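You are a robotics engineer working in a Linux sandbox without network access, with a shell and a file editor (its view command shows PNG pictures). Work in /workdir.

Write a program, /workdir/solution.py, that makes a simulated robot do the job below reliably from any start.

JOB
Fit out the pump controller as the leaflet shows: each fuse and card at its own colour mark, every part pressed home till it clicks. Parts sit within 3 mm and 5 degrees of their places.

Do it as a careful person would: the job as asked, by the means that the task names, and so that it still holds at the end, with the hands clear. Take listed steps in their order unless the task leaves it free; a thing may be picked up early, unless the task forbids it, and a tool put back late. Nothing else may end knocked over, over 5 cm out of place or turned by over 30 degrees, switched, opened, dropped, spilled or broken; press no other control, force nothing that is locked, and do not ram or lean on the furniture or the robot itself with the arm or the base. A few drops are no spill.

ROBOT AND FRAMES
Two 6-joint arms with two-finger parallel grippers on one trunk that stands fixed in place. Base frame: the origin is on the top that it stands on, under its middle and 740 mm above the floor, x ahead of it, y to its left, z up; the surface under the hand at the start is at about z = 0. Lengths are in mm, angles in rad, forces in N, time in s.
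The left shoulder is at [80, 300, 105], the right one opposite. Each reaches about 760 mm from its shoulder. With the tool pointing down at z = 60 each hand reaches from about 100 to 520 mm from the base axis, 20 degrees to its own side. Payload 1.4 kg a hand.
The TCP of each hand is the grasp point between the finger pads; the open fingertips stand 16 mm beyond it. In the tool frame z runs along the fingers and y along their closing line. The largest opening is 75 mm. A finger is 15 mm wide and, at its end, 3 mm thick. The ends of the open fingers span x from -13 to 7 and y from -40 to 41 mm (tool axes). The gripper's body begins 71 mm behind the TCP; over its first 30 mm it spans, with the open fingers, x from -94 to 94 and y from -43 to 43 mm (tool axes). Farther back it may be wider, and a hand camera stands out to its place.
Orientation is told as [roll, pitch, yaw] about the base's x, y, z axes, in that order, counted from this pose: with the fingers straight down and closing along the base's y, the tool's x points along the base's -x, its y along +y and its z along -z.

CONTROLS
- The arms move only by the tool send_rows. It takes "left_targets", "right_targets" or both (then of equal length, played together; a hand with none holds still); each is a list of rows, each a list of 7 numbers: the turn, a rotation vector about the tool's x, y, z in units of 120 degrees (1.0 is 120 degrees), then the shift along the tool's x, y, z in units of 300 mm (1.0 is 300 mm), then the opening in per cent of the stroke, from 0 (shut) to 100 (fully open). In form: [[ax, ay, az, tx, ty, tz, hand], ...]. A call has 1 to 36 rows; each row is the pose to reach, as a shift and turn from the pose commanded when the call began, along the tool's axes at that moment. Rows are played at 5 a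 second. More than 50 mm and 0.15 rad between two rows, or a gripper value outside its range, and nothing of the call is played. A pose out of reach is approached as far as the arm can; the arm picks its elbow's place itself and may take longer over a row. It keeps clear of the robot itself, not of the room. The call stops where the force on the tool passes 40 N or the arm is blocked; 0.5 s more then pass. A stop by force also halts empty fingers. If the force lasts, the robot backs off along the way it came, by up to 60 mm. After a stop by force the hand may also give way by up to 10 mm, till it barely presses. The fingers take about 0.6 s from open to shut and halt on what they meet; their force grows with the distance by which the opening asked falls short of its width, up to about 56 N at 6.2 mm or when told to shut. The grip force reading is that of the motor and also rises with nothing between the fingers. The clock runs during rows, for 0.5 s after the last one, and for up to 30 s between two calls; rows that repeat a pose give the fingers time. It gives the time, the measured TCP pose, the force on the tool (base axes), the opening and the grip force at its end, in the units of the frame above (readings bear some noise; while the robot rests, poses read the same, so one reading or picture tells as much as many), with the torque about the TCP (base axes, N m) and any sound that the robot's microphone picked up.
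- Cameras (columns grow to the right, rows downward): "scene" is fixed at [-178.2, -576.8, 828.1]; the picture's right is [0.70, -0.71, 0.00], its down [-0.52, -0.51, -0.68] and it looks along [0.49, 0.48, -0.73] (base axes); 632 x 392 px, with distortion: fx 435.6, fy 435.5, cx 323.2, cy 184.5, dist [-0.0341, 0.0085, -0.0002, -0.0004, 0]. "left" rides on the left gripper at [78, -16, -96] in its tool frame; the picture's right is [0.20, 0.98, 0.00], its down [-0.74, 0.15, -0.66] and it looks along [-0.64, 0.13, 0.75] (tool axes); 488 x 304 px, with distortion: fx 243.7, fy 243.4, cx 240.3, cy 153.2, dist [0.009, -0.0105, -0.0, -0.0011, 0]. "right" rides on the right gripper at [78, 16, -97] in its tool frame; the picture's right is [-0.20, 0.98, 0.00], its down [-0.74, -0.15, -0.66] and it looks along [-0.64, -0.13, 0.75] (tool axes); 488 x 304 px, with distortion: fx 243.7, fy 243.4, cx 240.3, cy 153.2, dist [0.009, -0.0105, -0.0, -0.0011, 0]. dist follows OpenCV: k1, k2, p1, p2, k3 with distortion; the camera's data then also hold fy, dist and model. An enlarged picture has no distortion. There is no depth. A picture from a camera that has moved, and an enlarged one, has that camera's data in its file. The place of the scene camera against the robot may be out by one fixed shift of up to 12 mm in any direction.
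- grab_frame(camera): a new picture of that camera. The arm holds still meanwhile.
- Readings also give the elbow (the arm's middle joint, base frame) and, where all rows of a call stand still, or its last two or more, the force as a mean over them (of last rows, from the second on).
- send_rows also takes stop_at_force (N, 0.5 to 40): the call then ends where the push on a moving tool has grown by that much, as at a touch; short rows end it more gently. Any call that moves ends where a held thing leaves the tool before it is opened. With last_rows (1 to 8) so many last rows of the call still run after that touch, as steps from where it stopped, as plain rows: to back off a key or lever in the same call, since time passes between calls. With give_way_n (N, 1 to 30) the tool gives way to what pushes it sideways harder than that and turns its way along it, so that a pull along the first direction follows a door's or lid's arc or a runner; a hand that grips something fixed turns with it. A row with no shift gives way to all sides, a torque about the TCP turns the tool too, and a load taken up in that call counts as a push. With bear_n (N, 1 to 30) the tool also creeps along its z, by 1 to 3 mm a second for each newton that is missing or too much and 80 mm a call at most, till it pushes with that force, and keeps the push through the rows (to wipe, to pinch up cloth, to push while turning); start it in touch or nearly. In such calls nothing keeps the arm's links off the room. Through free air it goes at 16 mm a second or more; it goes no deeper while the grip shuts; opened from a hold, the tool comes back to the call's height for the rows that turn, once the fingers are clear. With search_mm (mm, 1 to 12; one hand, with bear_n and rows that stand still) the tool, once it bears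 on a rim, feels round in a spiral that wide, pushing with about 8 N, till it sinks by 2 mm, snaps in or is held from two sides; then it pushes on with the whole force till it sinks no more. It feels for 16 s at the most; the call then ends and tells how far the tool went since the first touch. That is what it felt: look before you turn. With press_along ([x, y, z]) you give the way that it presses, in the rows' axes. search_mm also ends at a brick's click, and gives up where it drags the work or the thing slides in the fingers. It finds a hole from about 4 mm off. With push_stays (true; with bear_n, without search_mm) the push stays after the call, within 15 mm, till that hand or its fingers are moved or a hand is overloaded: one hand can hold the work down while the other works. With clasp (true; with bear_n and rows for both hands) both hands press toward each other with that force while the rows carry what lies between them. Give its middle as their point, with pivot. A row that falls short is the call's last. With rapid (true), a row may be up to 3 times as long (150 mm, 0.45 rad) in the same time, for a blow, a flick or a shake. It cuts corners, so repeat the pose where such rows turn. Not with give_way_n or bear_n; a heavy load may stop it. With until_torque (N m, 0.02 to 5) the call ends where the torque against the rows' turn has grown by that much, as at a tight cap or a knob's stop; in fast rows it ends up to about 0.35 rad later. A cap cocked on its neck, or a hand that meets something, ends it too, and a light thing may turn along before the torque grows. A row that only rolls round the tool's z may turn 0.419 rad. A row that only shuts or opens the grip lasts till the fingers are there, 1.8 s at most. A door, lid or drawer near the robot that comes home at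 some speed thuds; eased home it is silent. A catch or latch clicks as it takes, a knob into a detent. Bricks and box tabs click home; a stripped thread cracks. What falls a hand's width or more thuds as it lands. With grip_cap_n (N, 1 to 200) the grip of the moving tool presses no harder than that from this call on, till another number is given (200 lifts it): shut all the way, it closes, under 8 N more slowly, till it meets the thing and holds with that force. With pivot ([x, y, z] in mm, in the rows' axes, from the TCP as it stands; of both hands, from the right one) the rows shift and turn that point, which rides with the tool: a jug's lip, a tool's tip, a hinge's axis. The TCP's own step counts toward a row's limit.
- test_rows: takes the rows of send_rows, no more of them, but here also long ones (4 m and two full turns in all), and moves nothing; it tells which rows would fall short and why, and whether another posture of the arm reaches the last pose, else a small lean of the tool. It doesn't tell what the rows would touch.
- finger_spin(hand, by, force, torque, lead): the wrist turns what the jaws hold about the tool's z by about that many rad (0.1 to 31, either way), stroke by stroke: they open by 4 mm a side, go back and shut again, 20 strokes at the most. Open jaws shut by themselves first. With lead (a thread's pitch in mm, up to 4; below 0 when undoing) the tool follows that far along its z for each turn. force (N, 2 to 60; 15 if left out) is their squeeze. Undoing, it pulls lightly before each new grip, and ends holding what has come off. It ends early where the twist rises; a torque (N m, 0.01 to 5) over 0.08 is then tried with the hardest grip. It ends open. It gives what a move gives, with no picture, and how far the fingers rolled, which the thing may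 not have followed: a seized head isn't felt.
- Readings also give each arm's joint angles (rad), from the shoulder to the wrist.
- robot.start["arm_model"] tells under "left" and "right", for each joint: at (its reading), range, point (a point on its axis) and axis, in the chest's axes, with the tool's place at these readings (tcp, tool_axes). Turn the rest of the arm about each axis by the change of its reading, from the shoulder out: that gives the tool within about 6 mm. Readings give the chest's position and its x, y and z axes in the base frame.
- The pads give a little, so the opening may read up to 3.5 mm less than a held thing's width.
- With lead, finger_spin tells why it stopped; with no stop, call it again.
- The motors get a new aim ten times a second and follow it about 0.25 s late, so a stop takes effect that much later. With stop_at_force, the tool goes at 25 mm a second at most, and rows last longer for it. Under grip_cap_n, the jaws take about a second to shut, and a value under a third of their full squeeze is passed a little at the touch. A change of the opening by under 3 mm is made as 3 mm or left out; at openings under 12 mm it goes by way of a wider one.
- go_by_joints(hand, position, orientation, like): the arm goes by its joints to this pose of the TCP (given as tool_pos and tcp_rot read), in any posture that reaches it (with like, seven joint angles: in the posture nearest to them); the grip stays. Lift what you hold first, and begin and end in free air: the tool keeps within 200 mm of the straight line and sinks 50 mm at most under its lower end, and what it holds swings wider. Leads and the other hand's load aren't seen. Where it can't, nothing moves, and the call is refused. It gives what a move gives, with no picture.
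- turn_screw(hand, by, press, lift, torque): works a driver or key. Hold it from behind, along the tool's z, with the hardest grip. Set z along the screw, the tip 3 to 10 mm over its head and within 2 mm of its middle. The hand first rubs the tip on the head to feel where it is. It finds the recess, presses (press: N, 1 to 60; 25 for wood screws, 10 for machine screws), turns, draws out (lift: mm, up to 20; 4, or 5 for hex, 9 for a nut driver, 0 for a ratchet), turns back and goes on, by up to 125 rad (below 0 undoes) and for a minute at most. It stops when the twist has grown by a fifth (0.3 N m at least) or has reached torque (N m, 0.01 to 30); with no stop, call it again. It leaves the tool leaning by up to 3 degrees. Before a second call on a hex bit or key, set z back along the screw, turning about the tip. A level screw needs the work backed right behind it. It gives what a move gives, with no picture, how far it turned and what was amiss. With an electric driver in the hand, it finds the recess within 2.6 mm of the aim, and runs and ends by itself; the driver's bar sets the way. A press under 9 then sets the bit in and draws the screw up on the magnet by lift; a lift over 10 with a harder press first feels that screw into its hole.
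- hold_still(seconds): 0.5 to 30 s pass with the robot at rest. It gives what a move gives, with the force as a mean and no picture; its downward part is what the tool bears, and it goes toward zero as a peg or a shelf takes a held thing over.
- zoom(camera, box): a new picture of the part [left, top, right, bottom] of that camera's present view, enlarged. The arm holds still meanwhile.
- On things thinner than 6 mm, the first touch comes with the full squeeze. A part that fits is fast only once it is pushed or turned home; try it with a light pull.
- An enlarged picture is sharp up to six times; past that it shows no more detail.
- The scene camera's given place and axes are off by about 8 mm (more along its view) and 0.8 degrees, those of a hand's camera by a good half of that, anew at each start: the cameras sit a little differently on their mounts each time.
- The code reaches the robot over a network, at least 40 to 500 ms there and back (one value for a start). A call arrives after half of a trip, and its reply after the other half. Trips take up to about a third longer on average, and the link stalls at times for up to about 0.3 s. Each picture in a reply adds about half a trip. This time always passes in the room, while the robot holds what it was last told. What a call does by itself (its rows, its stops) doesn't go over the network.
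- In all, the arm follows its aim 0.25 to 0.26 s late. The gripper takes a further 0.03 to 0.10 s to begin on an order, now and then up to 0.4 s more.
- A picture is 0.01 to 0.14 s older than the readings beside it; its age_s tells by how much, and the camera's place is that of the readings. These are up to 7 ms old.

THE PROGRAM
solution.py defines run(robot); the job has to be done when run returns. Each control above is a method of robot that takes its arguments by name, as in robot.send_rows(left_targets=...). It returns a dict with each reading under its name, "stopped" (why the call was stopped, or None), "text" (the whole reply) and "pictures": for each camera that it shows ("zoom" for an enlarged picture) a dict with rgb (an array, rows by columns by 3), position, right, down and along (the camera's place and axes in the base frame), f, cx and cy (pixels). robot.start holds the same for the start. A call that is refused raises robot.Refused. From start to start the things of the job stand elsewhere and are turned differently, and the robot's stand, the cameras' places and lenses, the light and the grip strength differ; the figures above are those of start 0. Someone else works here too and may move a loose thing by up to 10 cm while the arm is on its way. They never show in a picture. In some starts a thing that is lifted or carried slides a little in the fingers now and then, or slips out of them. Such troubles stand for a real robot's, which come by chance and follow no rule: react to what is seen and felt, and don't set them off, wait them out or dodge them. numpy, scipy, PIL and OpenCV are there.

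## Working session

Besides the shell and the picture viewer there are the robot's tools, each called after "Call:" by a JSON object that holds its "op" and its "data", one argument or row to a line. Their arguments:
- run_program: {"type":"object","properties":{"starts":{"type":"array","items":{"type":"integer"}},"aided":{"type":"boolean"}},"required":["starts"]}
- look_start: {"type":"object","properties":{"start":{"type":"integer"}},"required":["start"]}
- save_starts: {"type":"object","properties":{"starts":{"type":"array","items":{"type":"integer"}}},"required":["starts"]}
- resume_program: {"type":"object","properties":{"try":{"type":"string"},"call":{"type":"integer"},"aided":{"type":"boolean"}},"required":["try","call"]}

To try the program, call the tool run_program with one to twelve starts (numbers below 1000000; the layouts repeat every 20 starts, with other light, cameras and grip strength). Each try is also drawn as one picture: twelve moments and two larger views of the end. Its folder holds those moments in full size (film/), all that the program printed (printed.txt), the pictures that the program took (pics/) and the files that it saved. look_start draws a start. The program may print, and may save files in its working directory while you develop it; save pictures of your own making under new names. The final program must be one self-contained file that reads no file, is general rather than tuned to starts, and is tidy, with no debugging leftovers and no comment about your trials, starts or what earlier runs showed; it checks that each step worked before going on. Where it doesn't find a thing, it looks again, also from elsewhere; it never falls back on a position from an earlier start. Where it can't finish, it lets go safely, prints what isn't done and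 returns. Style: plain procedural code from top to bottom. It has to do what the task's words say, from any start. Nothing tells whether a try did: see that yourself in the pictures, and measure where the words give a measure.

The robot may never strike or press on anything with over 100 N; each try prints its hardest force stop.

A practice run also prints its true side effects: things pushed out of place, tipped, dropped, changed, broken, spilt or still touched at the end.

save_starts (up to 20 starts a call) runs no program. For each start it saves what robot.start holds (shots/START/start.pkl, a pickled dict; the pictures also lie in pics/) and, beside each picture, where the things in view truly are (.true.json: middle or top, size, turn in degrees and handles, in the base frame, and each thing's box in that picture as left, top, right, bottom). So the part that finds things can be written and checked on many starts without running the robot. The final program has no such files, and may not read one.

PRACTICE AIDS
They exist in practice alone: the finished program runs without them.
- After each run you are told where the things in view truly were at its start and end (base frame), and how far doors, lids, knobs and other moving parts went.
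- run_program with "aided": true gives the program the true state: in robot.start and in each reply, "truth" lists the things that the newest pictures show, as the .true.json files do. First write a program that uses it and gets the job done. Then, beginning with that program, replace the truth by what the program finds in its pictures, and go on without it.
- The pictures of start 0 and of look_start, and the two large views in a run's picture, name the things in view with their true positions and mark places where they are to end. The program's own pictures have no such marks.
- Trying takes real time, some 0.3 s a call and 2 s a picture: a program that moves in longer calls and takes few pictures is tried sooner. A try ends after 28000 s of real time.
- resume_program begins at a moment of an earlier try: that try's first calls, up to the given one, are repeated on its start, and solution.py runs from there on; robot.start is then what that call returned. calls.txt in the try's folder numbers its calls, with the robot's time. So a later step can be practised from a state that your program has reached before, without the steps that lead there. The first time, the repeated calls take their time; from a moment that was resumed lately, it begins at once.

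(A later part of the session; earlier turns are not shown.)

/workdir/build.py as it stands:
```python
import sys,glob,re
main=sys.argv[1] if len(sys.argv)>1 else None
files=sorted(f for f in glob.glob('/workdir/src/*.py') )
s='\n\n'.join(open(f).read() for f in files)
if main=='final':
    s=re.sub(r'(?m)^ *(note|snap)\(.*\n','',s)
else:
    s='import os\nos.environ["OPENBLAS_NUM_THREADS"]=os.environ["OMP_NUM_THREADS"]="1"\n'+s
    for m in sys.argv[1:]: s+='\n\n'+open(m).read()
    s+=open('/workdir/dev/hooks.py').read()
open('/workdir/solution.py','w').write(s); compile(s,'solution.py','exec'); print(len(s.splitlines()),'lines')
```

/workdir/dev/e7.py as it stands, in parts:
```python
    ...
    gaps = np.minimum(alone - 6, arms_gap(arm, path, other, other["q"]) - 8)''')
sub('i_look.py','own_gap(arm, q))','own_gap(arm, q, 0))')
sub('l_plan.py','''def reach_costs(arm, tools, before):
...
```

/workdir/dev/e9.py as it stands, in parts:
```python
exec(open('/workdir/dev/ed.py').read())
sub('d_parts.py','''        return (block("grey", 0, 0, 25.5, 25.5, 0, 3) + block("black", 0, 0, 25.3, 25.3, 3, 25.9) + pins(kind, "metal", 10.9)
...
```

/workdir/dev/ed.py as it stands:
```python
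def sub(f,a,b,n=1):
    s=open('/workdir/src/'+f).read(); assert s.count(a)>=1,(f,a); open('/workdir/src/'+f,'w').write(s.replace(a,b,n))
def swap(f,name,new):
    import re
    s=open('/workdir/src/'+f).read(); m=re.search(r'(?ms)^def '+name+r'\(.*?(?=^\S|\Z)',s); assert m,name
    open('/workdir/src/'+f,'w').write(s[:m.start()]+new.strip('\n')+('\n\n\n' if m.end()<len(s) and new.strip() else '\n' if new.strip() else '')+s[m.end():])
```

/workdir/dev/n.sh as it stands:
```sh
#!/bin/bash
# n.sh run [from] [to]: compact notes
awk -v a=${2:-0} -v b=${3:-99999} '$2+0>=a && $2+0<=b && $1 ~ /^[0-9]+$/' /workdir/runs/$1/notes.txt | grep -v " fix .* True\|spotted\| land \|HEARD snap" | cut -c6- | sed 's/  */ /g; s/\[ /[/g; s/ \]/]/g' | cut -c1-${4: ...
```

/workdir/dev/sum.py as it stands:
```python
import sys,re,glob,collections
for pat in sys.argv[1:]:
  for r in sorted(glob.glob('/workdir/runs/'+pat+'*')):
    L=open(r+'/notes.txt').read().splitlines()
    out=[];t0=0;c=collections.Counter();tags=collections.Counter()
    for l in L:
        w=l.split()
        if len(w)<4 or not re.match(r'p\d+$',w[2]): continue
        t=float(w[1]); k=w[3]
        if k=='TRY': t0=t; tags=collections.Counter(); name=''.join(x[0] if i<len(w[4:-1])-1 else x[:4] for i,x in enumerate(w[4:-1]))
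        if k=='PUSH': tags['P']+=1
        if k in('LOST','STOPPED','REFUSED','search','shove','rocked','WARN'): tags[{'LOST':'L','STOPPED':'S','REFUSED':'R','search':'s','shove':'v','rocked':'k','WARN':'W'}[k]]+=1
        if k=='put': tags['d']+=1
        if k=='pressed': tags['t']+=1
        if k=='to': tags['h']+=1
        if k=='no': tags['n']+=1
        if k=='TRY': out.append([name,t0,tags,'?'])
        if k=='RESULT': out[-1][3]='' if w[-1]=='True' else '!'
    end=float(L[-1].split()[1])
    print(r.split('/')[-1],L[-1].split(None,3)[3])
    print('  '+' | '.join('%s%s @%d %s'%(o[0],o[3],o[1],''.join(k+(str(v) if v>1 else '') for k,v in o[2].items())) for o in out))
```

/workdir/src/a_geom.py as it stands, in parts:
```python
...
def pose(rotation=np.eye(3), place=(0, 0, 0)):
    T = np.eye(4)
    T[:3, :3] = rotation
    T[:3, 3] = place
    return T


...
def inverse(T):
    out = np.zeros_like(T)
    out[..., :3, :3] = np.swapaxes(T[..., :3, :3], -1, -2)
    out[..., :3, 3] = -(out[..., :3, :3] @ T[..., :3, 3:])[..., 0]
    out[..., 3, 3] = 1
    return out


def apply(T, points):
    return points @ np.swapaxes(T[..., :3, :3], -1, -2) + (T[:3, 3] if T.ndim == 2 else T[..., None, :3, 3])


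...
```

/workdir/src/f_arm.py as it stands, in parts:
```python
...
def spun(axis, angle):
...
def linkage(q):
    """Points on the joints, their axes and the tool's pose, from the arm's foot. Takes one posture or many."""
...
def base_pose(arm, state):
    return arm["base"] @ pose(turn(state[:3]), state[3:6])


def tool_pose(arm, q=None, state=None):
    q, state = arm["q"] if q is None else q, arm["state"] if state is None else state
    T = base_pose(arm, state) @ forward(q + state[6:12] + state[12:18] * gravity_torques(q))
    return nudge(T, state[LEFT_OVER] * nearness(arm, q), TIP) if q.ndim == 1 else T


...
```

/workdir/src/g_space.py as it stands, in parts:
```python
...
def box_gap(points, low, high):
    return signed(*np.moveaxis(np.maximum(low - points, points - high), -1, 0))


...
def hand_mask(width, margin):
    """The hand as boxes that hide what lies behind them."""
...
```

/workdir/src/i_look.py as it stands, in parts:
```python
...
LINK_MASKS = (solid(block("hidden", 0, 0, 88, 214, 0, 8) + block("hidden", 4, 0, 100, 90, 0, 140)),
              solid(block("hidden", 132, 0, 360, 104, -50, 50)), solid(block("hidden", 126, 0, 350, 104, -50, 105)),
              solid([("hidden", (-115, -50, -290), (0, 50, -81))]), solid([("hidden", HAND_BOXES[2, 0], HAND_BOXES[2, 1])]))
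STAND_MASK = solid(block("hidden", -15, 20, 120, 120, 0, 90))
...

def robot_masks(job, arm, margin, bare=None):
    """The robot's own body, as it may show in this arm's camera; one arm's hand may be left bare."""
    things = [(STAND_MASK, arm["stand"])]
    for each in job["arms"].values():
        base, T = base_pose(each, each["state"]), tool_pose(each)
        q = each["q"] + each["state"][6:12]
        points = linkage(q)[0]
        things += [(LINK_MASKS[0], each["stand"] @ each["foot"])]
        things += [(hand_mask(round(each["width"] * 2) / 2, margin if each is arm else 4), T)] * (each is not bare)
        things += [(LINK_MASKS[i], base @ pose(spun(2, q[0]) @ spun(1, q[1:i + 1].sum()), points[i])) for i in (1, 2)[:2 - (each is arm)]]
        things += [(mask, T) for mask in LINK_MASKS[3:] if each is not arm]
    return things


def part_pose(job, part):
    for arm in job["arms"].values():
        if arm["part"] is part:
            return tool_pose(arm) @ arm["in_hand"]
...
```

```bash
cd /workdir && grep -n "def box_gap" -A6 src/*.py && cat > dev/e10.py <<'EOF'
exec(open('/workdir/dev/ed.py').read())
swap('i_look.py','robot_masks','''
def robot_masks(job, arm, margin, bare=None):
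    """The robot's own body, as it may show in this arm's camera; one arm's hand may be left bare.

    The links' masks are roomy, so one that is right by the lens would hide far too much."""
    links, hands = [(STAND_MASK, arm["stand"])], []
    for each in job["arms"].values():
        base, T = base_pose(each, each["state"]), tool_pose(each)
        q = each["q"] + each["state"][6:12]
        points = linkage(q)[0]
        links += [(LINK_MASKS[0], each["stand"] @ each["foot"])]
        links += [(LINK_MASKS[i], base @ pose(spun(2, q[0]) @ spun(1, q[1:i + 1].sum()), points[i])) for i in (1, 2)[:2 - (each is arm)]]
        hands += [(hand_mask(round(each["width"] * 2) / 2, margin if each is arm else 4), T)] * (each is not bare)
        hands += [(mask, T) for mask in LINK_MASKS[3:] if each is not arm]
    eye = apply(tool_pose(arm), arm["mount"][:3, 3])
    return hands + [(mask, T) for mask, T in links if box_gap(apply(inverse(T), eye), mask["lo"], mask["hi"]).min() > 25]
''')
EOF
python dev/e10.py && python build.py; grep -n '\["robot"\]' src/*.py | grep -v 'job\["robot"\]'
```

```text
src/g_space.py:19:def box_gap(points, low, high):
src/g_space.py-20-    return signed(*np.moveaxis(np.maximum(low - points, points - high), -1, 0))
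src/g_space.py-21-
src/g_space.py-22-
src/g_space.py-23-def finger_gap(points, shut, wide):
src/g_space.py-24-    """Distance from points in the tool's frame to the room that the fingers sweep between two openings."""
src/g_space.py-25-    x, y, z = points[..., 0], np.abs(points[..., 1]), points[..., 2]
2700 lines
src/i_look.py:162:    view["robot"] = robot_masks(job, arm, 1.5 if place is None else 0.6, holder)
src/i_look.py:163:    view["things"] = [(KIT, np.eye(4))] + view["robot"] + other_parts(job, *subjects)
```

Call:
{"op": "run_program", "data": {
  "starts": [120,121,122,123,124,125,126,127,128,129],
  "aided": true
}}

```text
start 120: the program ran to its end; ended at 2507 s after 1340 calls; force stops 0; side effects: none; picture: runs/028_start120/film.png
truly, at the start (base frame, mm): converter module middle [414.0, 306.0, 18.0], turned -90.0 degrees; wireless module middle [191.0, 338.0, 8.0], turned -109.0 degrees; processor module middle [478.0, 197.0, 17.0], turned 114.0 degrees; finned cooler middle [264.0, 321.0, 19.0], turned -26.0 degrees; red blade fuse middle [302.0, -351.0, 11.0], turned 149.0 degrees; yellow blade fuse middle [328.0, -273.0, 11.0], turned -149.0 degrees; blue blade fuse middle [340.0, -499.0, 3.0], turned 14.0 degrees; green blade fuse middle [231.0, -302.0, 11.0], turned -62.0 degrees; terminal plug middle [173.0, -206.0, 7.0], turned -61.0 degrees; terminal plug middle [192.0, -439.0, 7.0], turned -166.0 degrees; terminal plug middle [232.0, -476.0, 7.0], turned 9.0 degrees; terminal plug middle [239.0, -390.0, 15.0], turned 2.0 degrees; cube relay middle [462.0, -44.0, 21.0], turned -114.0 degrees; cube relay middle [467.0, -291.0, 21.0], turned 122.0 degrees; cube relay middle [369.0, -270.0, 21.0], turned -110.0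 degrees; cube relay middle [395.0, -408.0, 29.0], turned -90.0 degrees
truly, at the end (base frame, mm): converter module middle [384.0, -20.0, 34.0], turned -90.0 degrees; wireless module middle [280.0, -18.0, 32.0], turned -90.0 degrees; processor module middle [280.0, 48.0, 33.0], turned -90.0 degrees; finned cooler middle [280.0, 46.0, 46.0], turned -90.0 degrees; red blade fuse middle [332.0, -64.0, 33.0], turned 90.0 degrees; yellow blade fuse middle [332.0, -100.0, 33.0], turned 90.0 degrees; blue blade fuse middle [332.0, -136.0, 33.0], turned 90.0 degrees; green blade fuse middle [332.0, -173.0, 33.0], turned 90.0 degrees; terminal plug middle [278.0, -100.0, 35.0], turned -90.0 degrees; terminal plug middle [278.0, -172.0, 35.0], turned -90.0 degrees; terminal plug middle [278.0, -136.0, 35.0], turned -90.0 degrees; terminal plug middle [278.0, -64.0, 35.0], turned -90.0 degrees; cube relay middle [384.0, -136.0, 42.0], turned -90.0 degrees; cube relay middle [384.0, -172.0, 42.0], turned -89.0 degrees; cube relay middle [384.0, -64.0, 42.0], turned -89.0 degrees; cube relay middle [384.0, -100.0, 42.0], turned -89.0 degrees
All parts are fitted.

start 121: the program ran to its end; ended at 2175 s after 1219 calls; force stops 0; side effects: none; picture: runs/028_start121/film.png
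truly, at the start (base frame, mm): converter module middle [406.0, 418.0, 18.0], turned 123.0 degrees; wireless module middle [279.0, 395.0, 17.0], turned 140.0 degrees; processor module middle [522.0, 337.0, 17.0], turned -175.0 degrees; finned cooler middle [136.0, 421.0, 11.0], turned 1.0 degrees; yellow blade fuse middle [361.0, -134.0, 11.0], turned -35.0 degrees; blue blade fuse middle [280.0, -273.0, 11.0], turned 47.0 degrees; green blade fuse middle [347.0, -189.0, 11.0], turned -78.0 degrees; terminal plug middle [189.0, -169.0, 7.0], turned 139.0 degrees; terminal plug middle [277.0, -373.0, 7.0], turned -103.0 degrees; terminal plug middle [178.0, -357.0, 7.0], turned 28.0 degrees; terminal plug middle [332.0, -368.0, 7.0], turned -61.0 degrees; cube relay middle [475.0, -162.0, 21.0], turned 111.0 degrees; cube relay middle [395.0, -198.0, 29.0], turned -90.0 degrees; cube relay middle [480.0, -216.0, 21.0], turned 149.0 degrees; cube relay middle [395.0, -308.0, 29.0], turned -90.0 degrees; white sensor card middle [229.0, 328.0, 12.0], turned 172.0 degrees
truly, at the end (base frame, mm): converter module middle [384.0, 80.0, 34.0], turned -90.0 degrees; wireless module middle [280.0, 82.0, 32.0], turned -90.0 degrees; processor module middle [280.0, 148.0, 33.0], turned -90.0 degrees; finned cooler middle [280.0, 146.0, 46.0], turned -90.0 degrees; red blade fuse middle [332.0, 36.0, 33.0], turned -90.0 degrees; yellow blade fuse middle [332.0, 0.0, 33.0], turned 90.0 degrees; blue blade fuse middle [332.0, -36.0, 33.0], turned 90.0 degrees; green blade fuse middle [332.0, -72.0, 33.0], turned 90.0 degrees; terminal plug middle [278.0, -36.0, 35.0], turned -90.0 degrees; terminal plug middle [278.0, -72.0, 35.0], turned -90.0 degrees; terminal plug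 middle [278.0, 0.0, 35.0], turned -90.0 degrees; terminal plug middle [278.0, 36.0, 35.0], turned -90.0 degrees; cube relay middle [384.0, 36.0, 42.0], turned -90.0 degrees; cube relay middle [384.0, 0.0, 42.0], turned -90.0 degrees; cube relay middle [384.0, -72.0, 42.0], turned -90.0 degrees; cube relay middle [384.0, -36.0, 42.0], turned -90.0 degrees
All parts are fitted.

start 122: the program ran to its end; ended at 1814 s after 1082 calls; force stops 0; side effects: none; picture: runs/028_start122/film.png
truly, at the start (base frame, mm): converter module middle [515.0, 401.0, 18.0], turned -30.0 degrees; wireless module middle [220.0, 515.0, 16.0], turned 75.0 degrees; processor module middle [442.0, 448.0, 20.0], turned 180.0 degrees; finned cooler middle [113.0, 458.0, 11.0], turned 87.0 degrees; red blade fuse middle [303.0, -150.0, 11.0], turned 180.0 degrees; blue blade fuse middle [344.0, -200.0, 11.0], turned 30.0 degrees; terminal plug middle [172.0, -60.0, 7.0], turned 73.0 degrees; terminal plug middle [377.0, -262.0, 7.0], turned -45.0 degrees; terminal plug middle [182.0, -194.0, 7.0], turned -40.0 degrees; terminal plug middle [239.0, -83.0, 15.0], turned -89.0 degrees; cube relay middle [491.0, 137.0, 21.0], turned -153.0 degrees; cube relay middle [444.0, -75.0, 21.0], turned 145.0 degrees; cube relay middle [442.0, -145.0, 21.0], turned 136.0 degrees; cube relay middle [489.0, -131.0, 21.0], turned 103.0 degrees; red output card middle [331.0, 372.0, 32.0], turned -90.0 degrees; white sensor card middle [206.0, 331.0, 11.0], turned -70.0 degrees
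truly, at the end (base frame, mm): converter module middle [384.0, 180.0, 34.0], turned -90.0 degrees; wireless module middle [280.0, 182.0, 32.0], turned -90.0 degrees; processor module middle [280.0, 248.0, 33.0], turned -90.0 degrees; finned cooler middle [280.0, 246.0, 46.0], turned 90.0 degrees; red blade fuse middle [332.0, 136.0, 33.0], turned 90.0 degrees; yellow blade fuse middle [332.0, 100.0, 33.0], turned 90.0 degrees; blue blade fuse middle [332.0, 64.0, 33.0], turned -90.0 degrees; green blade fuse middle [332.0, 28.0, 33.0], turned 90.0 degrees; terminal plug middle [278.0, 28.0, 35.0], turned -90.0 degrees; terminal plug middle [278.0, 100.0, 35.0], turned -90.0 degrees; terminal plug middle [278.0, 64.0, 35.0], turned -90.0 degrees; terminal plug middle [278.0, 136.0, 35.0], turned -90.0 degrees; cube relay middle [384.0, 28.0, 42.0], turned -90.0 degrees; cube relay middle [384.0, 64.0, 42.0], turned -90.0 degrees; cube relay middle [384.0, 136.0, 42.0], turned -90.0 degrees; cube relay middle [384.0, 100.0, 42.0], turned -89.0 degrees
All parts are fitted.

start 123: the program ran to its end; ended at 2127 s after 1254 calls; force stops 0; side effects: none; picture: runs/028_start123/film.png
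truly, at the start (base frame, mm): converter module middle [372.0, 334.0, 18.0], turned 162.0 degrees; wireless module middle [257.0, 326.0, 16.0], turned 109.0 degrees; processor module middle [520.0, 213.0, 17.0], turned 137.0 degrees; finned cooler middle [295.0, 265.0, 19.0], turned 101.0 degrees; red blade fuse middle [242.0, -344.0, 11.0], turned -128.0 degrees; yellow blade fuse middle [356.0, -241.0, 11.0], turned 119.0 degrees; blue blade fuse middle [339.0, -445.0, 6.0], turned 43.0 degrees; green blade fuse middle [296.0, -273.0, 11.0], turned -72.0 degrees; terminal plug middle [219.0, -236.0, 15.0], turned -171.0 degrees; terminal plug middle [197.0, -371.0, 12.0], turned -89.0 degrees; terminal plug middle [298.0, -382.0, 15.0], turned 86.0 degrees; terminal plug middle [187.0, -418.0, 7.0], turned 50.0 degrees; cube relay middle [456.0, -154.0, 21.0], turned 145.0 degrees; cube relay middle [420.0, -278.0, 23.0], turned 0.0 degrees; cube relay middle [516.0, -276.0, 21.0], turned 114.0 degrees; cube relay middle [395.0, -408.0, 29.0], turned -90.0 degrees
truly, at the end (base frame, mm): converter module middle [384.0, -20.0, 34.0], turned -90.0 degrees; processor module middle [280.0, 48.0, 33.0], turned -90.0 degrees; finned cooler middle [280.0, 46.0, 46.0], turned -90.0 degrees; red blade fuse middle [332.0, -64.0, 33.0], turned 90.0 degrees; yellow blade fuse middle [332.0, -100.0, 33.0], turned 90.0 degrees; blue blade fuse middle [332.0, -136.0, 33.0], turned -90.0 degrees; green blade fuse middle [332.0, -172.0, 33.0], turned -90.0 degrees; terminal plug middle [278.0, -64.0, 35.0], turned -90.0 degrees; terminal plug middle [278.0, -100.0, 35.0], turned -90.0 degrees; terminal plug middle [278.0, -172.0, 35.0], turned -90.0 degrees; terminal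 plug middle [278.0, -136.0, 35.0], turned -90.0 degrees; cube relay middle [384.0, -172.0, 42.0], turned -90.0 degrees; cube relay middle [384.0, -100.0, 42.0], turned -89.0 degrees; cube relay middle [384.0, -136.0, 42.0], turned -89.0 degrees; cube relay middle [384.0, -64.0, 42.0], turned -90.0 degrees; red output card middle [396.0, 48.0, 46.0], turned -90.0 degrees
All parts are fitted.

start 124: the program ran to its end; ended at 2892 s after 1567 calls; force stops 0; side effects: none; picture: runs/028_start124/film.png
truly, at the start (base frame, mm): converter module middle [369.0, 115.0, 18.0], turned 177.0 degrees; wireless module middle [294.0, 54.0, 16.0], turned -157.0 degrees; processor module middle [467.0, -1.0, 17.0], turned 170.0 degrees; finned cooler middle [134.0, 84.0, 11.0], turned -76.0 degrees; red blade fuse middle [308.0, -585.0, 11.0], turned -80.0 degrees; yellow blade fuse middle [341.0, -468.0, 11.0], turned 52.0 degrees; blue blade fuse middle [352.0, -612.0, 11.0], turned -45.0 degrees; green blade fuse middle [284.0, -503.0, 11.0], turned 178.0 degrees; terminal plug middle [209.0, -397.0, 15.0], turned 30.0 degrees; terminal plug middle [391.0, -656.0, 7.0], turned 102.0 degrees; terminal plug middle [253.0, -691.0, 7.0], turned 64.0 degrees; cube relay middle [504.0, -412.0, 21.0], turned 111.0 degrees; cube relay middle [487.0, -513.0, 21.0], turned 156.0 degrees; cube relay middle [395.0, -554.0, 29.0], turned -90.0 degrees; cube relay middle [425.0, -509.0, 21.0], turned 138.0 degrees; red output card middle [331.0, -28.0, 32.0], turned -90.0 degrees
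truly, at the end (base frame, mm): converter module middle [384.0, -220.0, 34.0], turned -90.0 degrees; wireless module middle [280.0, -218.0, 32.0], turned -90.0 degrees; processor module middle [280.0, -152.0, 33.0], turned -90.0 degrees; finned cooler middle [280.0, -154.0, 46.0], turned -90.0 degrees; red blade fuse middle [332.0, -264.0, 33.0], turned 90.0 degrees; yellow blade fuse middle [332.0, -300.0, 33.0], turned 90.0 degrees; blue blade fuse middle [332.0, -336.0, 33.0], turned 90.0 degrees; green blade fuse middle [332.0, -372.0, 33.0], turned -90.0 degrees; terminal plug middle [278.0, -372.0, 35.0], turned -90.0 degrees; terminal plug middle [278.0, -336.0, 35.0], turned -90.0 degrees; terminal plug middle [278.0, -264.0, 35.0], turned -90.0 degrees; terminal plug middle [278.0, -300.0, 35.0], turned -90.0 degrees; cube relay middle [384.0, -300.0, 42.0], turned -90.0 degrees; cube relay middle [384.0, -336.0, 42.0], turned -90.0 degrees; cube relay middle [384.0, -372.0, 42.0], turned -90.0 degrees; cube relay middle [384.0, -264.0, 43.0], turned -90.0 degrees
All parts are fitted.

start 125: the program ran to its end; ended at 2339 s after 1142 calls; force stops 0; side effects: none; picture: runs/028_start125/film.png
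truly, at the start (base frame, mm): converter module middle [468.0, 350.0, 19.0], turned -139.0 degrees; wireless module middle [176.0, 302.0, 8.0], turned -122.0 degrees; processor module middle [437.0, 230.0, 17.0], turned -91.0 degrees; finned cooler middle [213.0, 395.0, 14.0], turned -99.0 degrees; red blade fuse middle [319.0, -277.0, 11.0], turned 81.0 degrees; yellow blade fuse middle [365.0, -209.0, 11.0], turned -120.0 degrees; blue blade fuse middle [298.0, -476.0, 3.0], turned -134.0 degrees; green blade fuse middle [280.0, -240.0, 11.0], turned 170.0 degrees; terminal plug middle [165.0, -215.0, 7.0], turned 129.0 degrees; terminal plug middle [213.0, -436.0, 7.0], turned -35.0 degrees; terminal plug middle [198.0, -231.0, 11.0], turned -176.0 degrees; terminal plug middle [219.0, -297.0, 15.0], turned 169.0 degrees; cube relay middle [502.0, -77.0, 21.0], turned 154.0 degrees; cube relay middle [449.0, -297.0, 21.0], turned 126.0 degrees; cube relay middle [459.0, -230.0, 21.0], turned -164.0 degrees; cube relay middle [395.0, -358.0, 29.0], turned -90.0 degrees
truly, at the end (base frame, mm): converter module middle [384.0, 30.0, 34.0], turned -90.0 degrees; wireless module middle [280.0, 32.0, 32.0], turned -90.0 degrees; processor module middle [280.0, 98.0, 33.0], turned -90.0 degrees; finned cooler middle [280.0, 96.0, 46.0], turned -90.0 degrees; terminal plug middle [278.0, -122.0, 35.0], turned -90.0 degrees; terminal plug middle [278.0, -50.0, 35.0], turned -90.0 degrees; terminal plug middle [278.0, -86.0, 35.0], turned -90.0 degrees; terminal plug middle [278.0, -14.0, 35.0], turned -90.0 degrees; cube relay middle [384.0, -122.0, 42.0], turned -90.0 degrees; cube relay middle [384.0, -50.0, 42.0], turned -90.0 degrees; cube relay middle [384.0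, -86.0, 42.0], turned -90.0 degrees; cube relay middle [384.0, -14.0, 42.0], turned -90.0 degrees; red output card middle [396.0, 98.0, 46.0], turned -90.0 degrees; white sensor card middle [365.0, 98.0, 46.0], turned -90.0 degrees; yellow input card middle [334.0, 98.0, 46.0], turned -90.0 degrees; controller backplane middle [330.0, 0.0, 21.0], turned -90.0 degrees
All parts are fitted.

start 126: the program ran to its end; ended at 2564 s after 1219 calls; force stops 0; side effects: none; picture: runs/028_start126/film.png
truly, at the start (base frame, mm): converter module middle [429.0, 334.0, 21.0], turned 166.0 degrees; wireless module middle [212.0, 441.0, 11.0], turned 156.0 degrees; processor module middle [352.0, 410.0, 18.0], turned 136.0 degrees; finned cooler middle [191.0, 352.0, 11.0], turned 91.0 degrees; red blade fuse middle [347.0, -233.0, 11.0], turned -40.0 degrees; yellow blade fuse middle [352.0, -148.0, 11.0], turned 22.0 degrees; blue blade fuse middle [242.0, -393.0, 3.0], turned 113.0 degrees; green blade fuse middle [313.0, -176.0, 11.0], turned 106.0 degrees; terminal plug middle [168.0, -98.0, 7.0], turned 128.0 degrees; terminal plug middle [182.0, -255.0, 7.0], turned -140.0 degrees; terminal plug middle [170.0, -188.0, 7.0], turned 3.0 degrees; terminal plug middle [376.0, -398.0, 7.0], turned -37.0 degrees; cube relay middle [499.0, 149.0, 21.0], turned 117.0 degrees; cube relay middle [488.0, -216.0, 21.0], turned -137.0 degrees; cube relay middle [441.0, -175.0, 21.0], turned 144.0 degrees; cube relay middle [433.0, -313.0, 21.0], turned 154.0 degrees
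truly, at the end (base frame, mm): converter module middle [384.0, 80.0, 34.0], turned -90.0 degrees; wireless module middle [280.0, 82.0, 32.0], turned -90.0 degrees; processor module middle [280.0, 148.0, 33.0], turned -90.0 degrees; finned cooler middle [280.0, 146.0, 46.0], turned 90.0 degrees; blue blade fuse middle [332.0, -35.0, 33.0], turned 90.0 degrees; green blade fuse middle [332.0, -72.0, 33.0], turned 90.0 degrees; terminal plug middle [278.0, -72.0, 35.0], turned -90.0 degrees; terminal plug middle [278.0, 0.0, 35.0], turned -90.0 degrees; terminal plug middle [278.0, -36.0, 35.0], turned -90.0 degrees; terminal plug middle [278.0, 37.0, 35.0], turned -90.0 degrees; cube relay middle [384.0, 0.0, 42.0], turned -89.0 degrees; cube relay middle [384.0, -72.0, 42.0], turned -90.0 degrees; cube relay middle [384.0, 36.0, 42.0], turned -89.0 degrees; red output card middle [396.0, 148.0, 46.0], turned -90.0 degrees; white sensor card middle [365.0, 148.0, 46.0], turned -90.0 degrees; yellow input card middle [334.0, 148.0, 46.0], turned -90.0 degrees
All parts are fitted.

start 127: the program ran to its end; ended at 2191 s after 1269 calls; force stops 0; side effects: none; picture: runs/028_start127/film.png
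truly, at the start (base frame, mm): converter module middle [419.0, 322.0, 18.0], turned -46.0 degrees; wireless module middle [175.0, 263.0, 8.0], turned -174.0 degrees; processor module middle [512.0, 297.0, 17.0], turned -45.0 degrees; finned cooler middle [156.0, 321.0, 11.0], turned 60.0 degrees; red blade fuse middle [345.0, -322.0, 11.0], turned 100.0 degrees; blue blade fuse middle [356.0, -424.0, 11.0], turned -42.0 degrees; terminal plug middle [159.0, -178.0, 7.0], turned -29.0 degrees; terminal plug middle [224.0, -317.0, 15.0], turned -89.0 degrees; terminal plug middle [373.0, -482.0, 7.0], turned 21.0 degrees; terminal plug middle [316.0, -500.0, 7.0], turned 160.0 degrees; cube relay middle [511.0, -209.0, 21.0], turned 155.0 degrees; cube relay middle [446.0, -297.0, 21.0], turned -142.0 degrees; cube relay middle [511.0, -290.0, 21.0], turned -122.0 degrees; cube relay middle [464.0, -343.0, 21.0], turned 82.0 degrees; red output card middle [331.0, 172.0, 32.0], turned -90.0 degrees; white sensor card middle [258.0, 240.0, 16.0], turned 11.0 degrees
truly, at the end (base frame, mm): converter module middle [384.0, -20.0, 34.0], turned -90.0 degrees; wireless module middle [280.0, -18.0, 32.0], turned -90.0 degrees; processor module middle [280.0, 48.0, 33.0], turned -90.0 degrees; finned cooler middle [280.0, 46.0, 46.0], turned 90.0 degrees; red blade fuse middle [332.0, -64.0, 33.0], turned -90.0 degrees; terminal plug middle [278.0, -136.0, 35.0], turned -90.0 degrees; terminal plug middle [278.0, -64.0, 35.0], turned -90.0 degrees; terminal plug middle [278.0, -172.0, 35.0], turned -90.0 degrees; terminal plug middle [278.0, -100.0, 35.0], turned -90.0 degrees; cube relay middle [384.0, -136.0, 42.0], turned -90.0 degrees; cube relay middle [384.0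, -100.0, 42.0], turned -89.0 degrees; cube relay middle [384.0, -172.0, 42.0], turned -89.0 degrees; cube relay middle [384.0, -64.0, 42.0], turned -89.0 degrees; red output card middle [396.0, 48.0, 46.0], turned -90.0 degrees; white sensor card middle [365.0, 48.0, 46.0], turned -90.0 degrees; yellow input card middle [334.0, 48.0, 46.0], turned -90.0 degrees
All parts are fitted.

start 128: the program ran to its end; ended at 1929 s after 1172 calls; force stops 0; side effects: none; picture: runs/028_start128/film.png
truly, at the start (base frame, mm): converter module middle [479.0, 263.0, 18.0], turned -74.0 degrees; wireless module middle [205.0, 289.0, 11.0], turned 24.0 degrees; processor module middle [483.0, 210.0, 17.0], turned -177.0 degrees; finned cooler middle [321.0, 272.0, 20.0], turned -90.0 degrees; red blade fuse middle [343.0, -411.0, 11.0], turned -89.0 degrees; yellow blade fuse middle [345.0, -244.0, 11.0], turned -36.0 degrees; blue blade fuse middle [379.0, -504.0, 3.0], turned 48.0 degrees; green blade fuse middle [235.0, -363.0, 11.0], turned 119.0 degrees; terminal plug middle [301.0, -238.0, 15.0], turned 28.0 degrees; terminal plug middle [179.0, -402.0, 7.0], turned -103.0 degrees; terminal plug middle [174.0, -357.0, 7.0], turned 103.0 degrees; terminal plug middle [172.0, -306.0, 7.0], turned 124.0 degrees; cube relay middle [456.0, -71.0, 21.0], turned -178.0 degrees; cube relay middle [395.0, -298.0, 29.0], turned -90.0 degrees; cube relay middle [444.0, -328.0, 21.0], turned -132.0 degrees; cube relay middle [452.0, -278.0, 21.0], turned 173.0 degrees
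truly, at the end (base frame, mm): converter module middle [384.0, -20.0, 34.0], turned -90.0 degrees; processor module middle [280.0, 48.0, 33.0], turned -90.0 degrees; finned cooler middle [280.0, 46.0, 46.0], turned -90.0 degrees; red blade fuse middle [332.0, -64.0, 33.0], turned 90.0 degrees; yellow blade fuse middle [332.0, -100.0, 33.0], turned -90.0 degrees; blue blade fuse middle [332.0, -136.0, 33.0], turned 90.0 degrees; green blade fuse middle [332.0, -172.0, 33.0], turned -90.0 degrees; terminal plug middle [278.0, -64.0, 35.0], turned -90.0 degrees; terminal plug middle [278.0, -172.0, 35.0], turned -90.0 degrees; terminal plug middle [278.0, -100.0, 35.0], turned -90.0 degrees; terminal plug middle [278.0, -136.0, 35.0], turned -90.0 degrees; cube relay middle [384.0, -172.0, 42.0], turned -90.0 degrees; cube relay middle [384.0, -64.0, 42.0], turned -90.0 degrees; cube relay middle [384.0, -100.0, 42.0], turned -89.0 degrees; cube relay middle [384.0, -136.0, 42.0], turned -89.0 degrees; red output card middle [396.0, 48.0, 46.0], turned -90.0 degrees
All parts are fitted.

start 129: the program ran to its end; ended at 2350 s after 1349 calls; force stops 0; side effects: none; picture: runs/028_start129/film.png
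truly, at the start (base frame, mm): converter module middle [500.0, 244.0, 18.0], turned 98.0 degrees; wireless module middle [264.0, 256.0, 16.0], turned 8.0 degrees; processor module middle [362.0, 287.0, 13.0], turned 166.0 degrees; finned cooler middle [188.0, 285.0, 9.0], turned 124.0 degrees; red blade fuse middle [293.0, -367.0, 11.0], turned -37.0 degrees; blue blade fuse middle [285.0, -398.0, 11.0], turned 51.0 degrees; green blade fuse middle [282.0, -334.0, 11.0], turned 136.0 degrees; terminal plug middle [181.0, -229.0, 7.0], turned 149.0 degrees; terminal plug middle [222.0, -425.0, 15.0], turned -41.0 degrees; terminal plug middle [229.0, -329.0, 15.0], turned 25.0 degrees; cube relay middle [473.0, -280.0, 21.0], turned -145.0 degrees; cube relay middle [395.0, -348.0, 29.0], turned -90.0 degrees; cube relay middle [470.0, -356.0, 21.0], turned -173.0 degrees; cube relay middle [460.0, -462.0, 21.0], turned -134.0 degrees; red output card middle [361.0, 154.0, 12.0], turned 86.0 degrees; yellow input card middle [446.0, 154.0, 12.0], turned -22.0 degrees
truly, at the end (base frame, mm): converter module middle [384.0, -70.0, 34.0], turned -89.0 degrees; wireless module middle [280.0, -68.0, 32.0], turned -90.0 degrees; processor module middle [280.0, -2.0, 33.0], turned -90.0 degrees; finned cooler middle [280.0, -4.0, 46.0], turned -90.0 degrees; red blade fuse middle [332.0, -114.0, 33.0], turned 90.0 degrees; yellow blade fuse middle [332.0, -150.0, 34.0], turned -90.0 degrees; blue blade fuse middle [332.0, -186.0, 33.0], turned 90.0 degrees; green blade fuse middle [332.0, -222.0, 33.0], turned 90.0 degrees; terminal plug middle [278.0, -222.0, 35.0], turned -90.0 degrees; terminal plug middle [278.0, -114.0, 35.0], turned -90.0 degrees; terminal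 plug middle [278.0, -150.0, 35.0], turned -90.0 degrees; terminal plug middle [278.0, -186.0, 35.0], turned -90.0 degrees; cube relay middle [384.0, -222.0, 42.0], turned -89.0 degrees; cube relay middle [384.0, -114.0, 42.0], turned -90.0 degrees; cube relay middle [384.0, -150.0, 42.0], turned -89.0 degrees; cube relay middle [384.0, -186.0, 42.0], turned -90.0 degrees
All parts are fitted.
```

```bash
cd /workdir && python dev/sum.py 028; grep -h HEARD runs/028_*/notes.txt | awk '{$1=$2=$3=""; print}' | sort | uniq -c; ls runs/028_start120; for r in runs/028_*; do echo $r $(grep -c "HEARD.*click" $r/notes.txt); done
```

```text
028_start120 cpu 229.09 wall 4908.67 MB 350.73
  wire @165 h2P | conv @318 P | proc @377 h2P | cool @503 P | rfuse @586 s2hP | yfuse? @828 v | gfuse! @860 hP | bfuse? @953 v | gfuse @986 t | yfuse @1048 hPS | bfuse @1144 h2P | plug @1284 hP | plug @1381 hP | plug @1482 h2P | plug @1629 h2P | rela @1744 h2P | rela @1879 P | rela @1944 h3P | rela @2112 h2P | ycard @2228 P | rcard @2302 hP | wcard @2398 hP
028_start121 cpu 217.57 wall 4577.04 MB 350.21
  wire @158 P | conv @245 P | proc! @309 h2SL | proc @406 sP | cool @503 P | rfuse @577 P | bfuse @641 sh2P | gfuse @784 hP | yfuse! @880 d | yfuse @927 hP | plug @1015 hP | plug @1105 h2P | plug @1224 h2P | plug @1346 hP | rela @1432 hP | rela @1522 P | rela @1587 P | rela @1645 h2P | wcard @1781 h2P | ycard @1918 h2P | rcard @2049 h2P
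028_start122 cpu 189.27 wall 3837.49 MB 350.47
  wire @145 P | conv @229 h2P | proc @352 k4P | cool @418 P | yfuse @479 hP | gfuse @561 hP | rfuse? @642 v | bfuse? @670 v | rfuse @697 hP | bfuse @781 hP | plug @867 hP | plug @952 hP | plug @1036 hP | plug @1122 hP | rela @1208 hP | rela @1305 hP | rela @1389 hP | rela @1474 hP | rcard @1563 P | ycard @1618 P | wcard @1675 h2P
028_start123 cpu 219.01 wall 4254.52 MB 357.23
  wire @154 P | conv @248 P | proc @304 P | cool @367 h3P | rfuse @504 h3P | gfuse @648 h3P | yfuse @797 hP | bfuse @886 h2P | plug @1008 hP | plug! @1095 h2d | plug @1183 hP | plug @1262 h2P | plug @1369 hP | rela @1450 P | rela @1508 h2P | rela @1629 h2P | rela @1734 h2P | ycard @1860 hP | rcard @1947 hP | wcard @2035 hP
028_start124 cpu 278.61 wall 5674.16 MB 357.90
  wire @168 P | conv @261 P | proc @333 h2P | cool @466 P | yfuse @541 h2P | gfuse? @667 v | rfuse @693 h2P | bfuse? @814 v | bfuse? @840  | gfuse @862 h2W3P | bfuse? @985 v | bfuse @1010 h2P | plug! @1131 h2d | plug! @1221 h2d | plug! @1311 h2d | plug @1402 h3P | plug @1544 h2P | plug! @1665 h2d | plug @1763 P | plug @1815 h2P | rela? @1923  | rela @1947 h2P | rela @2068 h2P | rela @2198 h2P | rela @2325 P | rcard @2388 P | ycard @2465 hP | wcard? @2566 vW3 | wcard? @2597 W6v | wcard? @2625 W9v | wcard? @2656 W6v | wcard? @2683 W12v | wcard? @2721 W9v | wcard? @2753 W6v | wcard @2789 hP
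028_start125 cpu 206.71 wall 4683.91 MB 348.41
  wire @177 h2P | conv @342 P | proc @406 P | cool @474 P | gfuse? @542 v | yfuse @573 h3P | rfuse? @742 v | bfuse @769 hP | gfuse @870 hP | rfuse? @972 v | rfuse? @1004 v | rfuse? @1029 v | rfuse? @1064 v | rfuse @1087 hP | plug @1201 hP | plug? @1312  | plug @1347 hP | plug @1455 hP | plug @1554 hP | rela @1663 P | rela @1747 hP | rela @1841 h2P | rela @1984 hP | rcard @2088 P | ycard @2160 P | wcard @2224 hP
028_start126 cpu 207.33 wall 5066.05 MB 344.21
  wire @179 h2P | conv! @357 h2d | conv @476 P | proc @551 P | cool @632 h2P | rfuse @777 hP | yfuse @884 hP | gfuse? @1003 v | bfuse @1041 hP | gfuse @1147 h2P | plug @1309 hP | plug @1420 hP | plug @1525 WhP | plug @1643 hP | rela @1756 shP | rela @1894 hP | rela @2019 hP | rela @2131 hP | ycard @2240 P | rcard @2314 P | wcard @2382 h2Pt
028_start127 cpu 239.00 wall 4181.75 MB 351.54
  wire @152 h2P | conv @287 P | proc @351 P | cool @407 h2P | yfuse @520 PS | rfuse @585 h2P | bfuse @700 h2P | gfuse? @814 v | gfuse! @837 hd | gfuse @903 hP | plug @995 hP | plug @1079 hP | plug @1167 hP | plug @1260 h2P | rela @1375 h2P | rela @1489 h2P | rela @1601 h2P | rela @1741 h2P | rcard @1854 P | wcard @1916 hP | ycard? @1998  | ycard? @2017  | ycard? @2032  | ycard? @2047  | ycard? @2062 v | ycard @2104 hP
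028_start128 cpu 210.12 wall 4112.09 MB 361.50
  wire @131 P | conv @211 h2P | proc @324 P | cool @381 P | gfuse! @441 d | rfuse @480 hP | yfuse? @567 v | bfuse @594 h2P | yfuse @704 hP | gfuse @792 hP | plug @876 hP | plug @972 h2P | plug @1085 h2P | plug @1209 h2P | rela @1318 P | rela @1373 h2P | rela @1480 h2P | rela @1604 hP | ycard @1688 P | rcard @1752 hP | wcard @1826 hP
028_start129 cpu 228.38 wall 4962.06 MB 353.30
  wire @150 h4P | conv @347 h2P2 | proc @528 h2P | cool @667 P | yfuse @738 P | bfuse @808 h2P | rfuse @921 h2P | gfuse @1033 h2P | plug @1149 h2P | plug @1264 h2P | plug @1371 h2P | plug @1482 h2W3nP | rela @1601 P | rela @1670 h2P | rela @1791 h2P | rela @1903 h2P | wcard @2015 hP | rcard! @2103 hd | ycard @2175 hP | rcard @2260 hP
    190    HEARD snap
calls.txt
film
film.png
log.pk
notes.txt
pics
printed.txt
snaps
solution.py
views.pk
runs/028_start120 0
runs/028_start121 0
runs/028_start122 0
runs/028_start123 0
runs/028_start124 0
runs/028_start125 0
runs/028_start126 0
runs/028_start127 0
runs/028_start128 0
runs/028_start129 0
```

View /workdir/runs/028_start124/film.png

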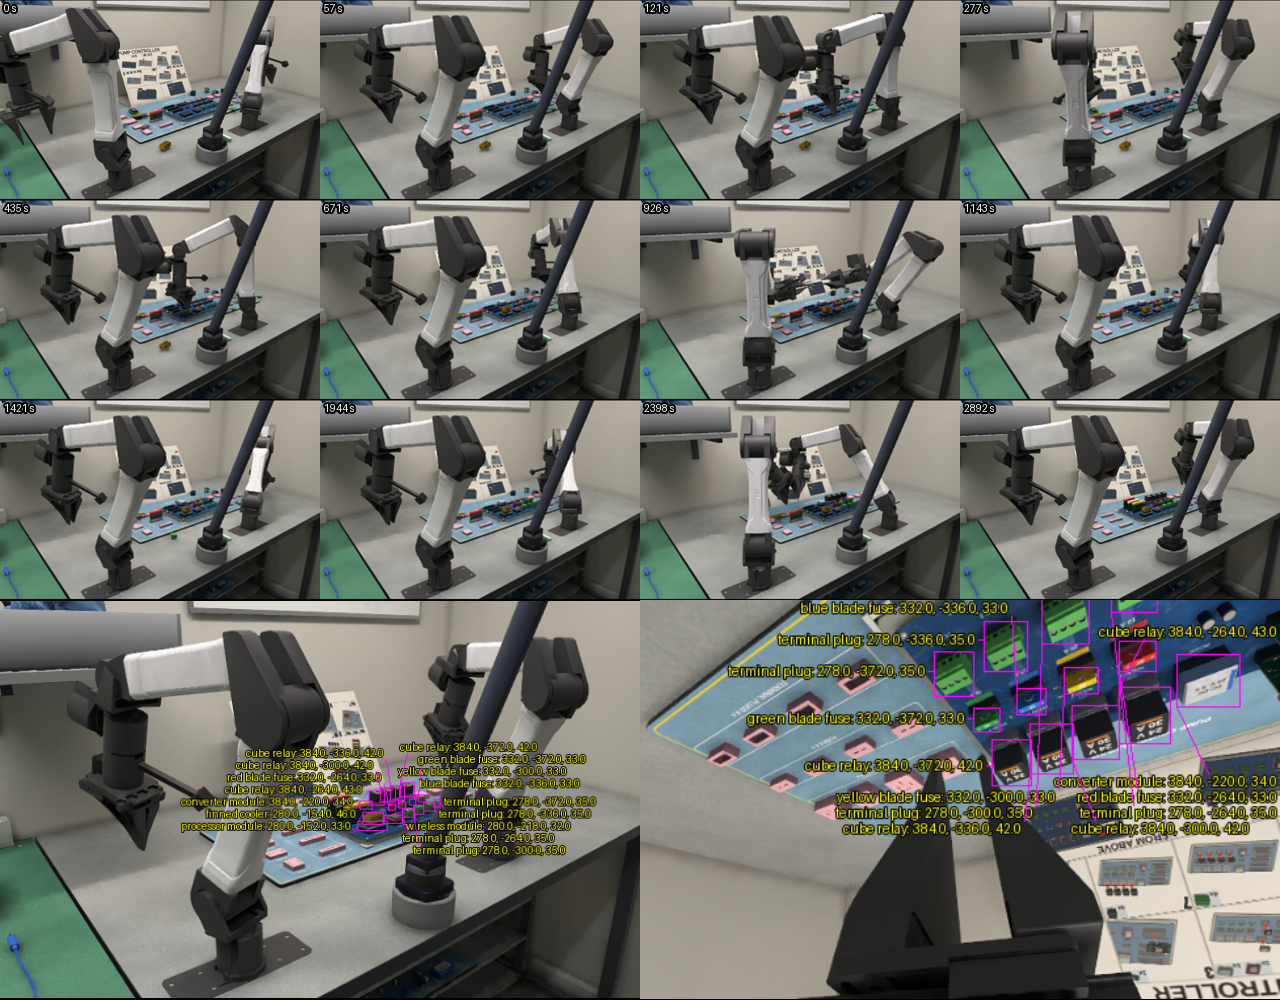

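```bash
cd /workdir && dev/n.sh 028_start124 2560 2800 170 | grep -v "aimed\|stage" | cut -c1-190 | head -70
```

```text
2562.8 p392 PUSH yellow card 0 True 0.28 [-0.14 -0.1 -0.03 0.47 -0.05 0.28] (0, 0)
2566.0 p393 seated? yellow card 0.46 2.64 [-0.41 2. 0.03 -0.27 -0.18 -0.42]
2566.0 p393 RESULT yellow card True
2566.0 p393 TRY white card 1
2575.4 p394 fix left False 0.00 0 7.04 [0. 0. 0.] [0. -0. -0.]
2575.4 p395 study white card [-267.77 125.95 4.26] [0.99 0. 0.15] [9016.93 8746.72 6077.79] 2.24 0.61 2.24
2584.4 p396 fix right False 0.00 0 7.97 [0. 0. 0.] [-0. 0. 0.]
2584.4 p397 study white card [-268.04 126.04 4.39] [0.99 0. 0.14] [8005.87 7769.39 4271.65] 1.96 0.68 1.68
2584.4 p397 plan white card inf
2584.4 p397 plan white card inf
2584.4 p397 shove white card left -0.40 [15.59 -9. 0.] [0. 0. -1.]
2595.9 p397 WARN left hand out of reach, approached as far as the arm can
2596.8 p397 WARN left hand out of reach, approached as far as the arm can
2597.8 p397 WARN left hand out of reach, approached as far as the arm can
2597.8 p397 TRY white card 2
2598.8 p397 WARN left hand out of reach, approached as far as the arm can
2599.8 p397 WARN left hand out of reach, approached as far as the arm can
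2600.7 p397 WARN left hand out of reach, approached as far as the arm can
2602.4 p398 fix left False 0.00 0 6.80 [0. 0. 0.] [0. -0. -0.]
2602.4 p399 study white card [-267.92 125.21 2.65] [0.99 0.01 0.15] [8208.67 7196.83 5243.41] 1.98 0.61 1.98
2612.2 p400 fix right False 0.00 0 7.58 [0. 0. 0.] [-0. 0. 0.]
2612.2 p401 study white card [-267.64 126.16 4.2] [0.99 0.01 0.14] [7517.95 7232.12 3442.84] 1.86 0.65 1.76
2612.2 p401 plan white card inf
2612.2 p401 plan white card inf
2612.2 p401 shove white card left -0.47 [21.65 -12.5 0.] [0. 0. -1.]
2623.1 p401 WARN left hand out of reach, approached as far as the arm can
2624.0 p401 WARN left hand out of reach, approached as far as the arm can
2625.0 p401 WARN left hand out of reach, approached as far as the arm can
2625.0 p401 TRY white card 3
2626.1 p401 WARN left hand out of reach, approached as far as the arm can
2627.0 p401 WARN left hand out of reach, approached as far as the arm can
2627.9 p401 WARN left hand out of reach, approached as far as the arm can
2629.6 p402 fix left False 0.00 0 5.91 [0. 0. 0.] [0. -0. -0.]
2629.6 p403 study white card [-268.29 124.98 2.85] [0.99 0.01 0.16] [8328.35 7122.28 5208.81] 2.01 0.62 2.01
2632.7 p403 WARN left hand out of reach, approached as far as the arm can
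2633.8 p403 WARN left hand out of reach, approached as far as the arm can
2634.9 p403 WARN left hand out of reach, approached as far as the arm can
2643.2 p404 fix right False 0.00 0 6.78 [0. 0. 0.] [-0. 0. -0.]
2643.2 p405 study white card [-267.9 125.97 4.47] [0.99 0. 0.14] [7506.27 7291.7 4131.06] 1.86 0.66 1.72
2643.2 p405 plan white card inf
2643.2 p405 plan white card inf
2643.2 p405 shove white card left -0.37 [15.59 -9. 0.] [0. 0. -1.]
2654.6 p405 WARN left hand out of reach, approached as far as the arm can
2655.5 p405 WARN left hand out of reach, approached as far as the arm can
2656.4 p405 WARN left hand out of reach, approached as far as the arm can
2656.4 p405 TRY white card 4
2657.7 p405 WARN left hand out of reach, approached as far as the arm can
2658.7 p405 WARN left hand out of reach, approached as far as the arm can
2659.6 p405 WARN left hand out of reach, approached as far as the arm can
2661.3 p406 fix left False 0.00 0 5.75 [0. 0. 0.] [0. -0. -0.]
2661.3 p407 study white card [-268.22 125.07 2.57] [0.99 0.02 0.16] [8411.16 7179.94 5141.7] 2.05 0.62 2.05
2671.2 p408 fix right False 0.00 0 6.81 [0. 0. 0.] [-0. 0. 0.]
2671.2 p409 study white card [-267.77 126.05 4.17] [0.99 0. 0.14] [7646.12 7358.79 4223.46] 1.91 0.65 1.79
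2671.2 p409 plan white card inf
2671.2 p409 plan white card inf
2671.2 p409 shove white card left -0.26 [21.65 -12.5 0.] [0. 0. -1.]
2681.9 p409 WARN left hand out of reach, approached as far as the arm can
2682.9 p409 WARN left hand out of reach, approached as far as the arm can
2683.8 p409 WARN left hand out of reach, approached as far as the arm can
2683.8 p409 TRY white card 5
2684.9 p409 WARN left hand out of reach, approached as far as the arm can
2685.8 p409 WARN left hand out of reach, approached as far as the arm can
2686.8 p409 WARN left hand out of reach, approached as far as the arm can
2688.5 p410 fix left False 0.00 0 5.78 [0. 0. 0.] [0. -0. -0.]
2688.5 p411 study white card [-268.13 125.07 3.1] [0.99 0.02 0.16] [8255.37 7128.21 5093.87] 1.98 0.62 1.98
2691.7 p411 WARN left hand out of reach, approached as far as the arm can
2692.8 p411 WARN left hand out of reach, approached as far as the arm can
2693.9 p411 WARN left hand out of reach, approached as far as the arm can
2695.0 p411 WARN left hand out of reach, approached as far as the arm can
2696.1 p411 WARN left hand out of reach, approached as far as the arm can
```

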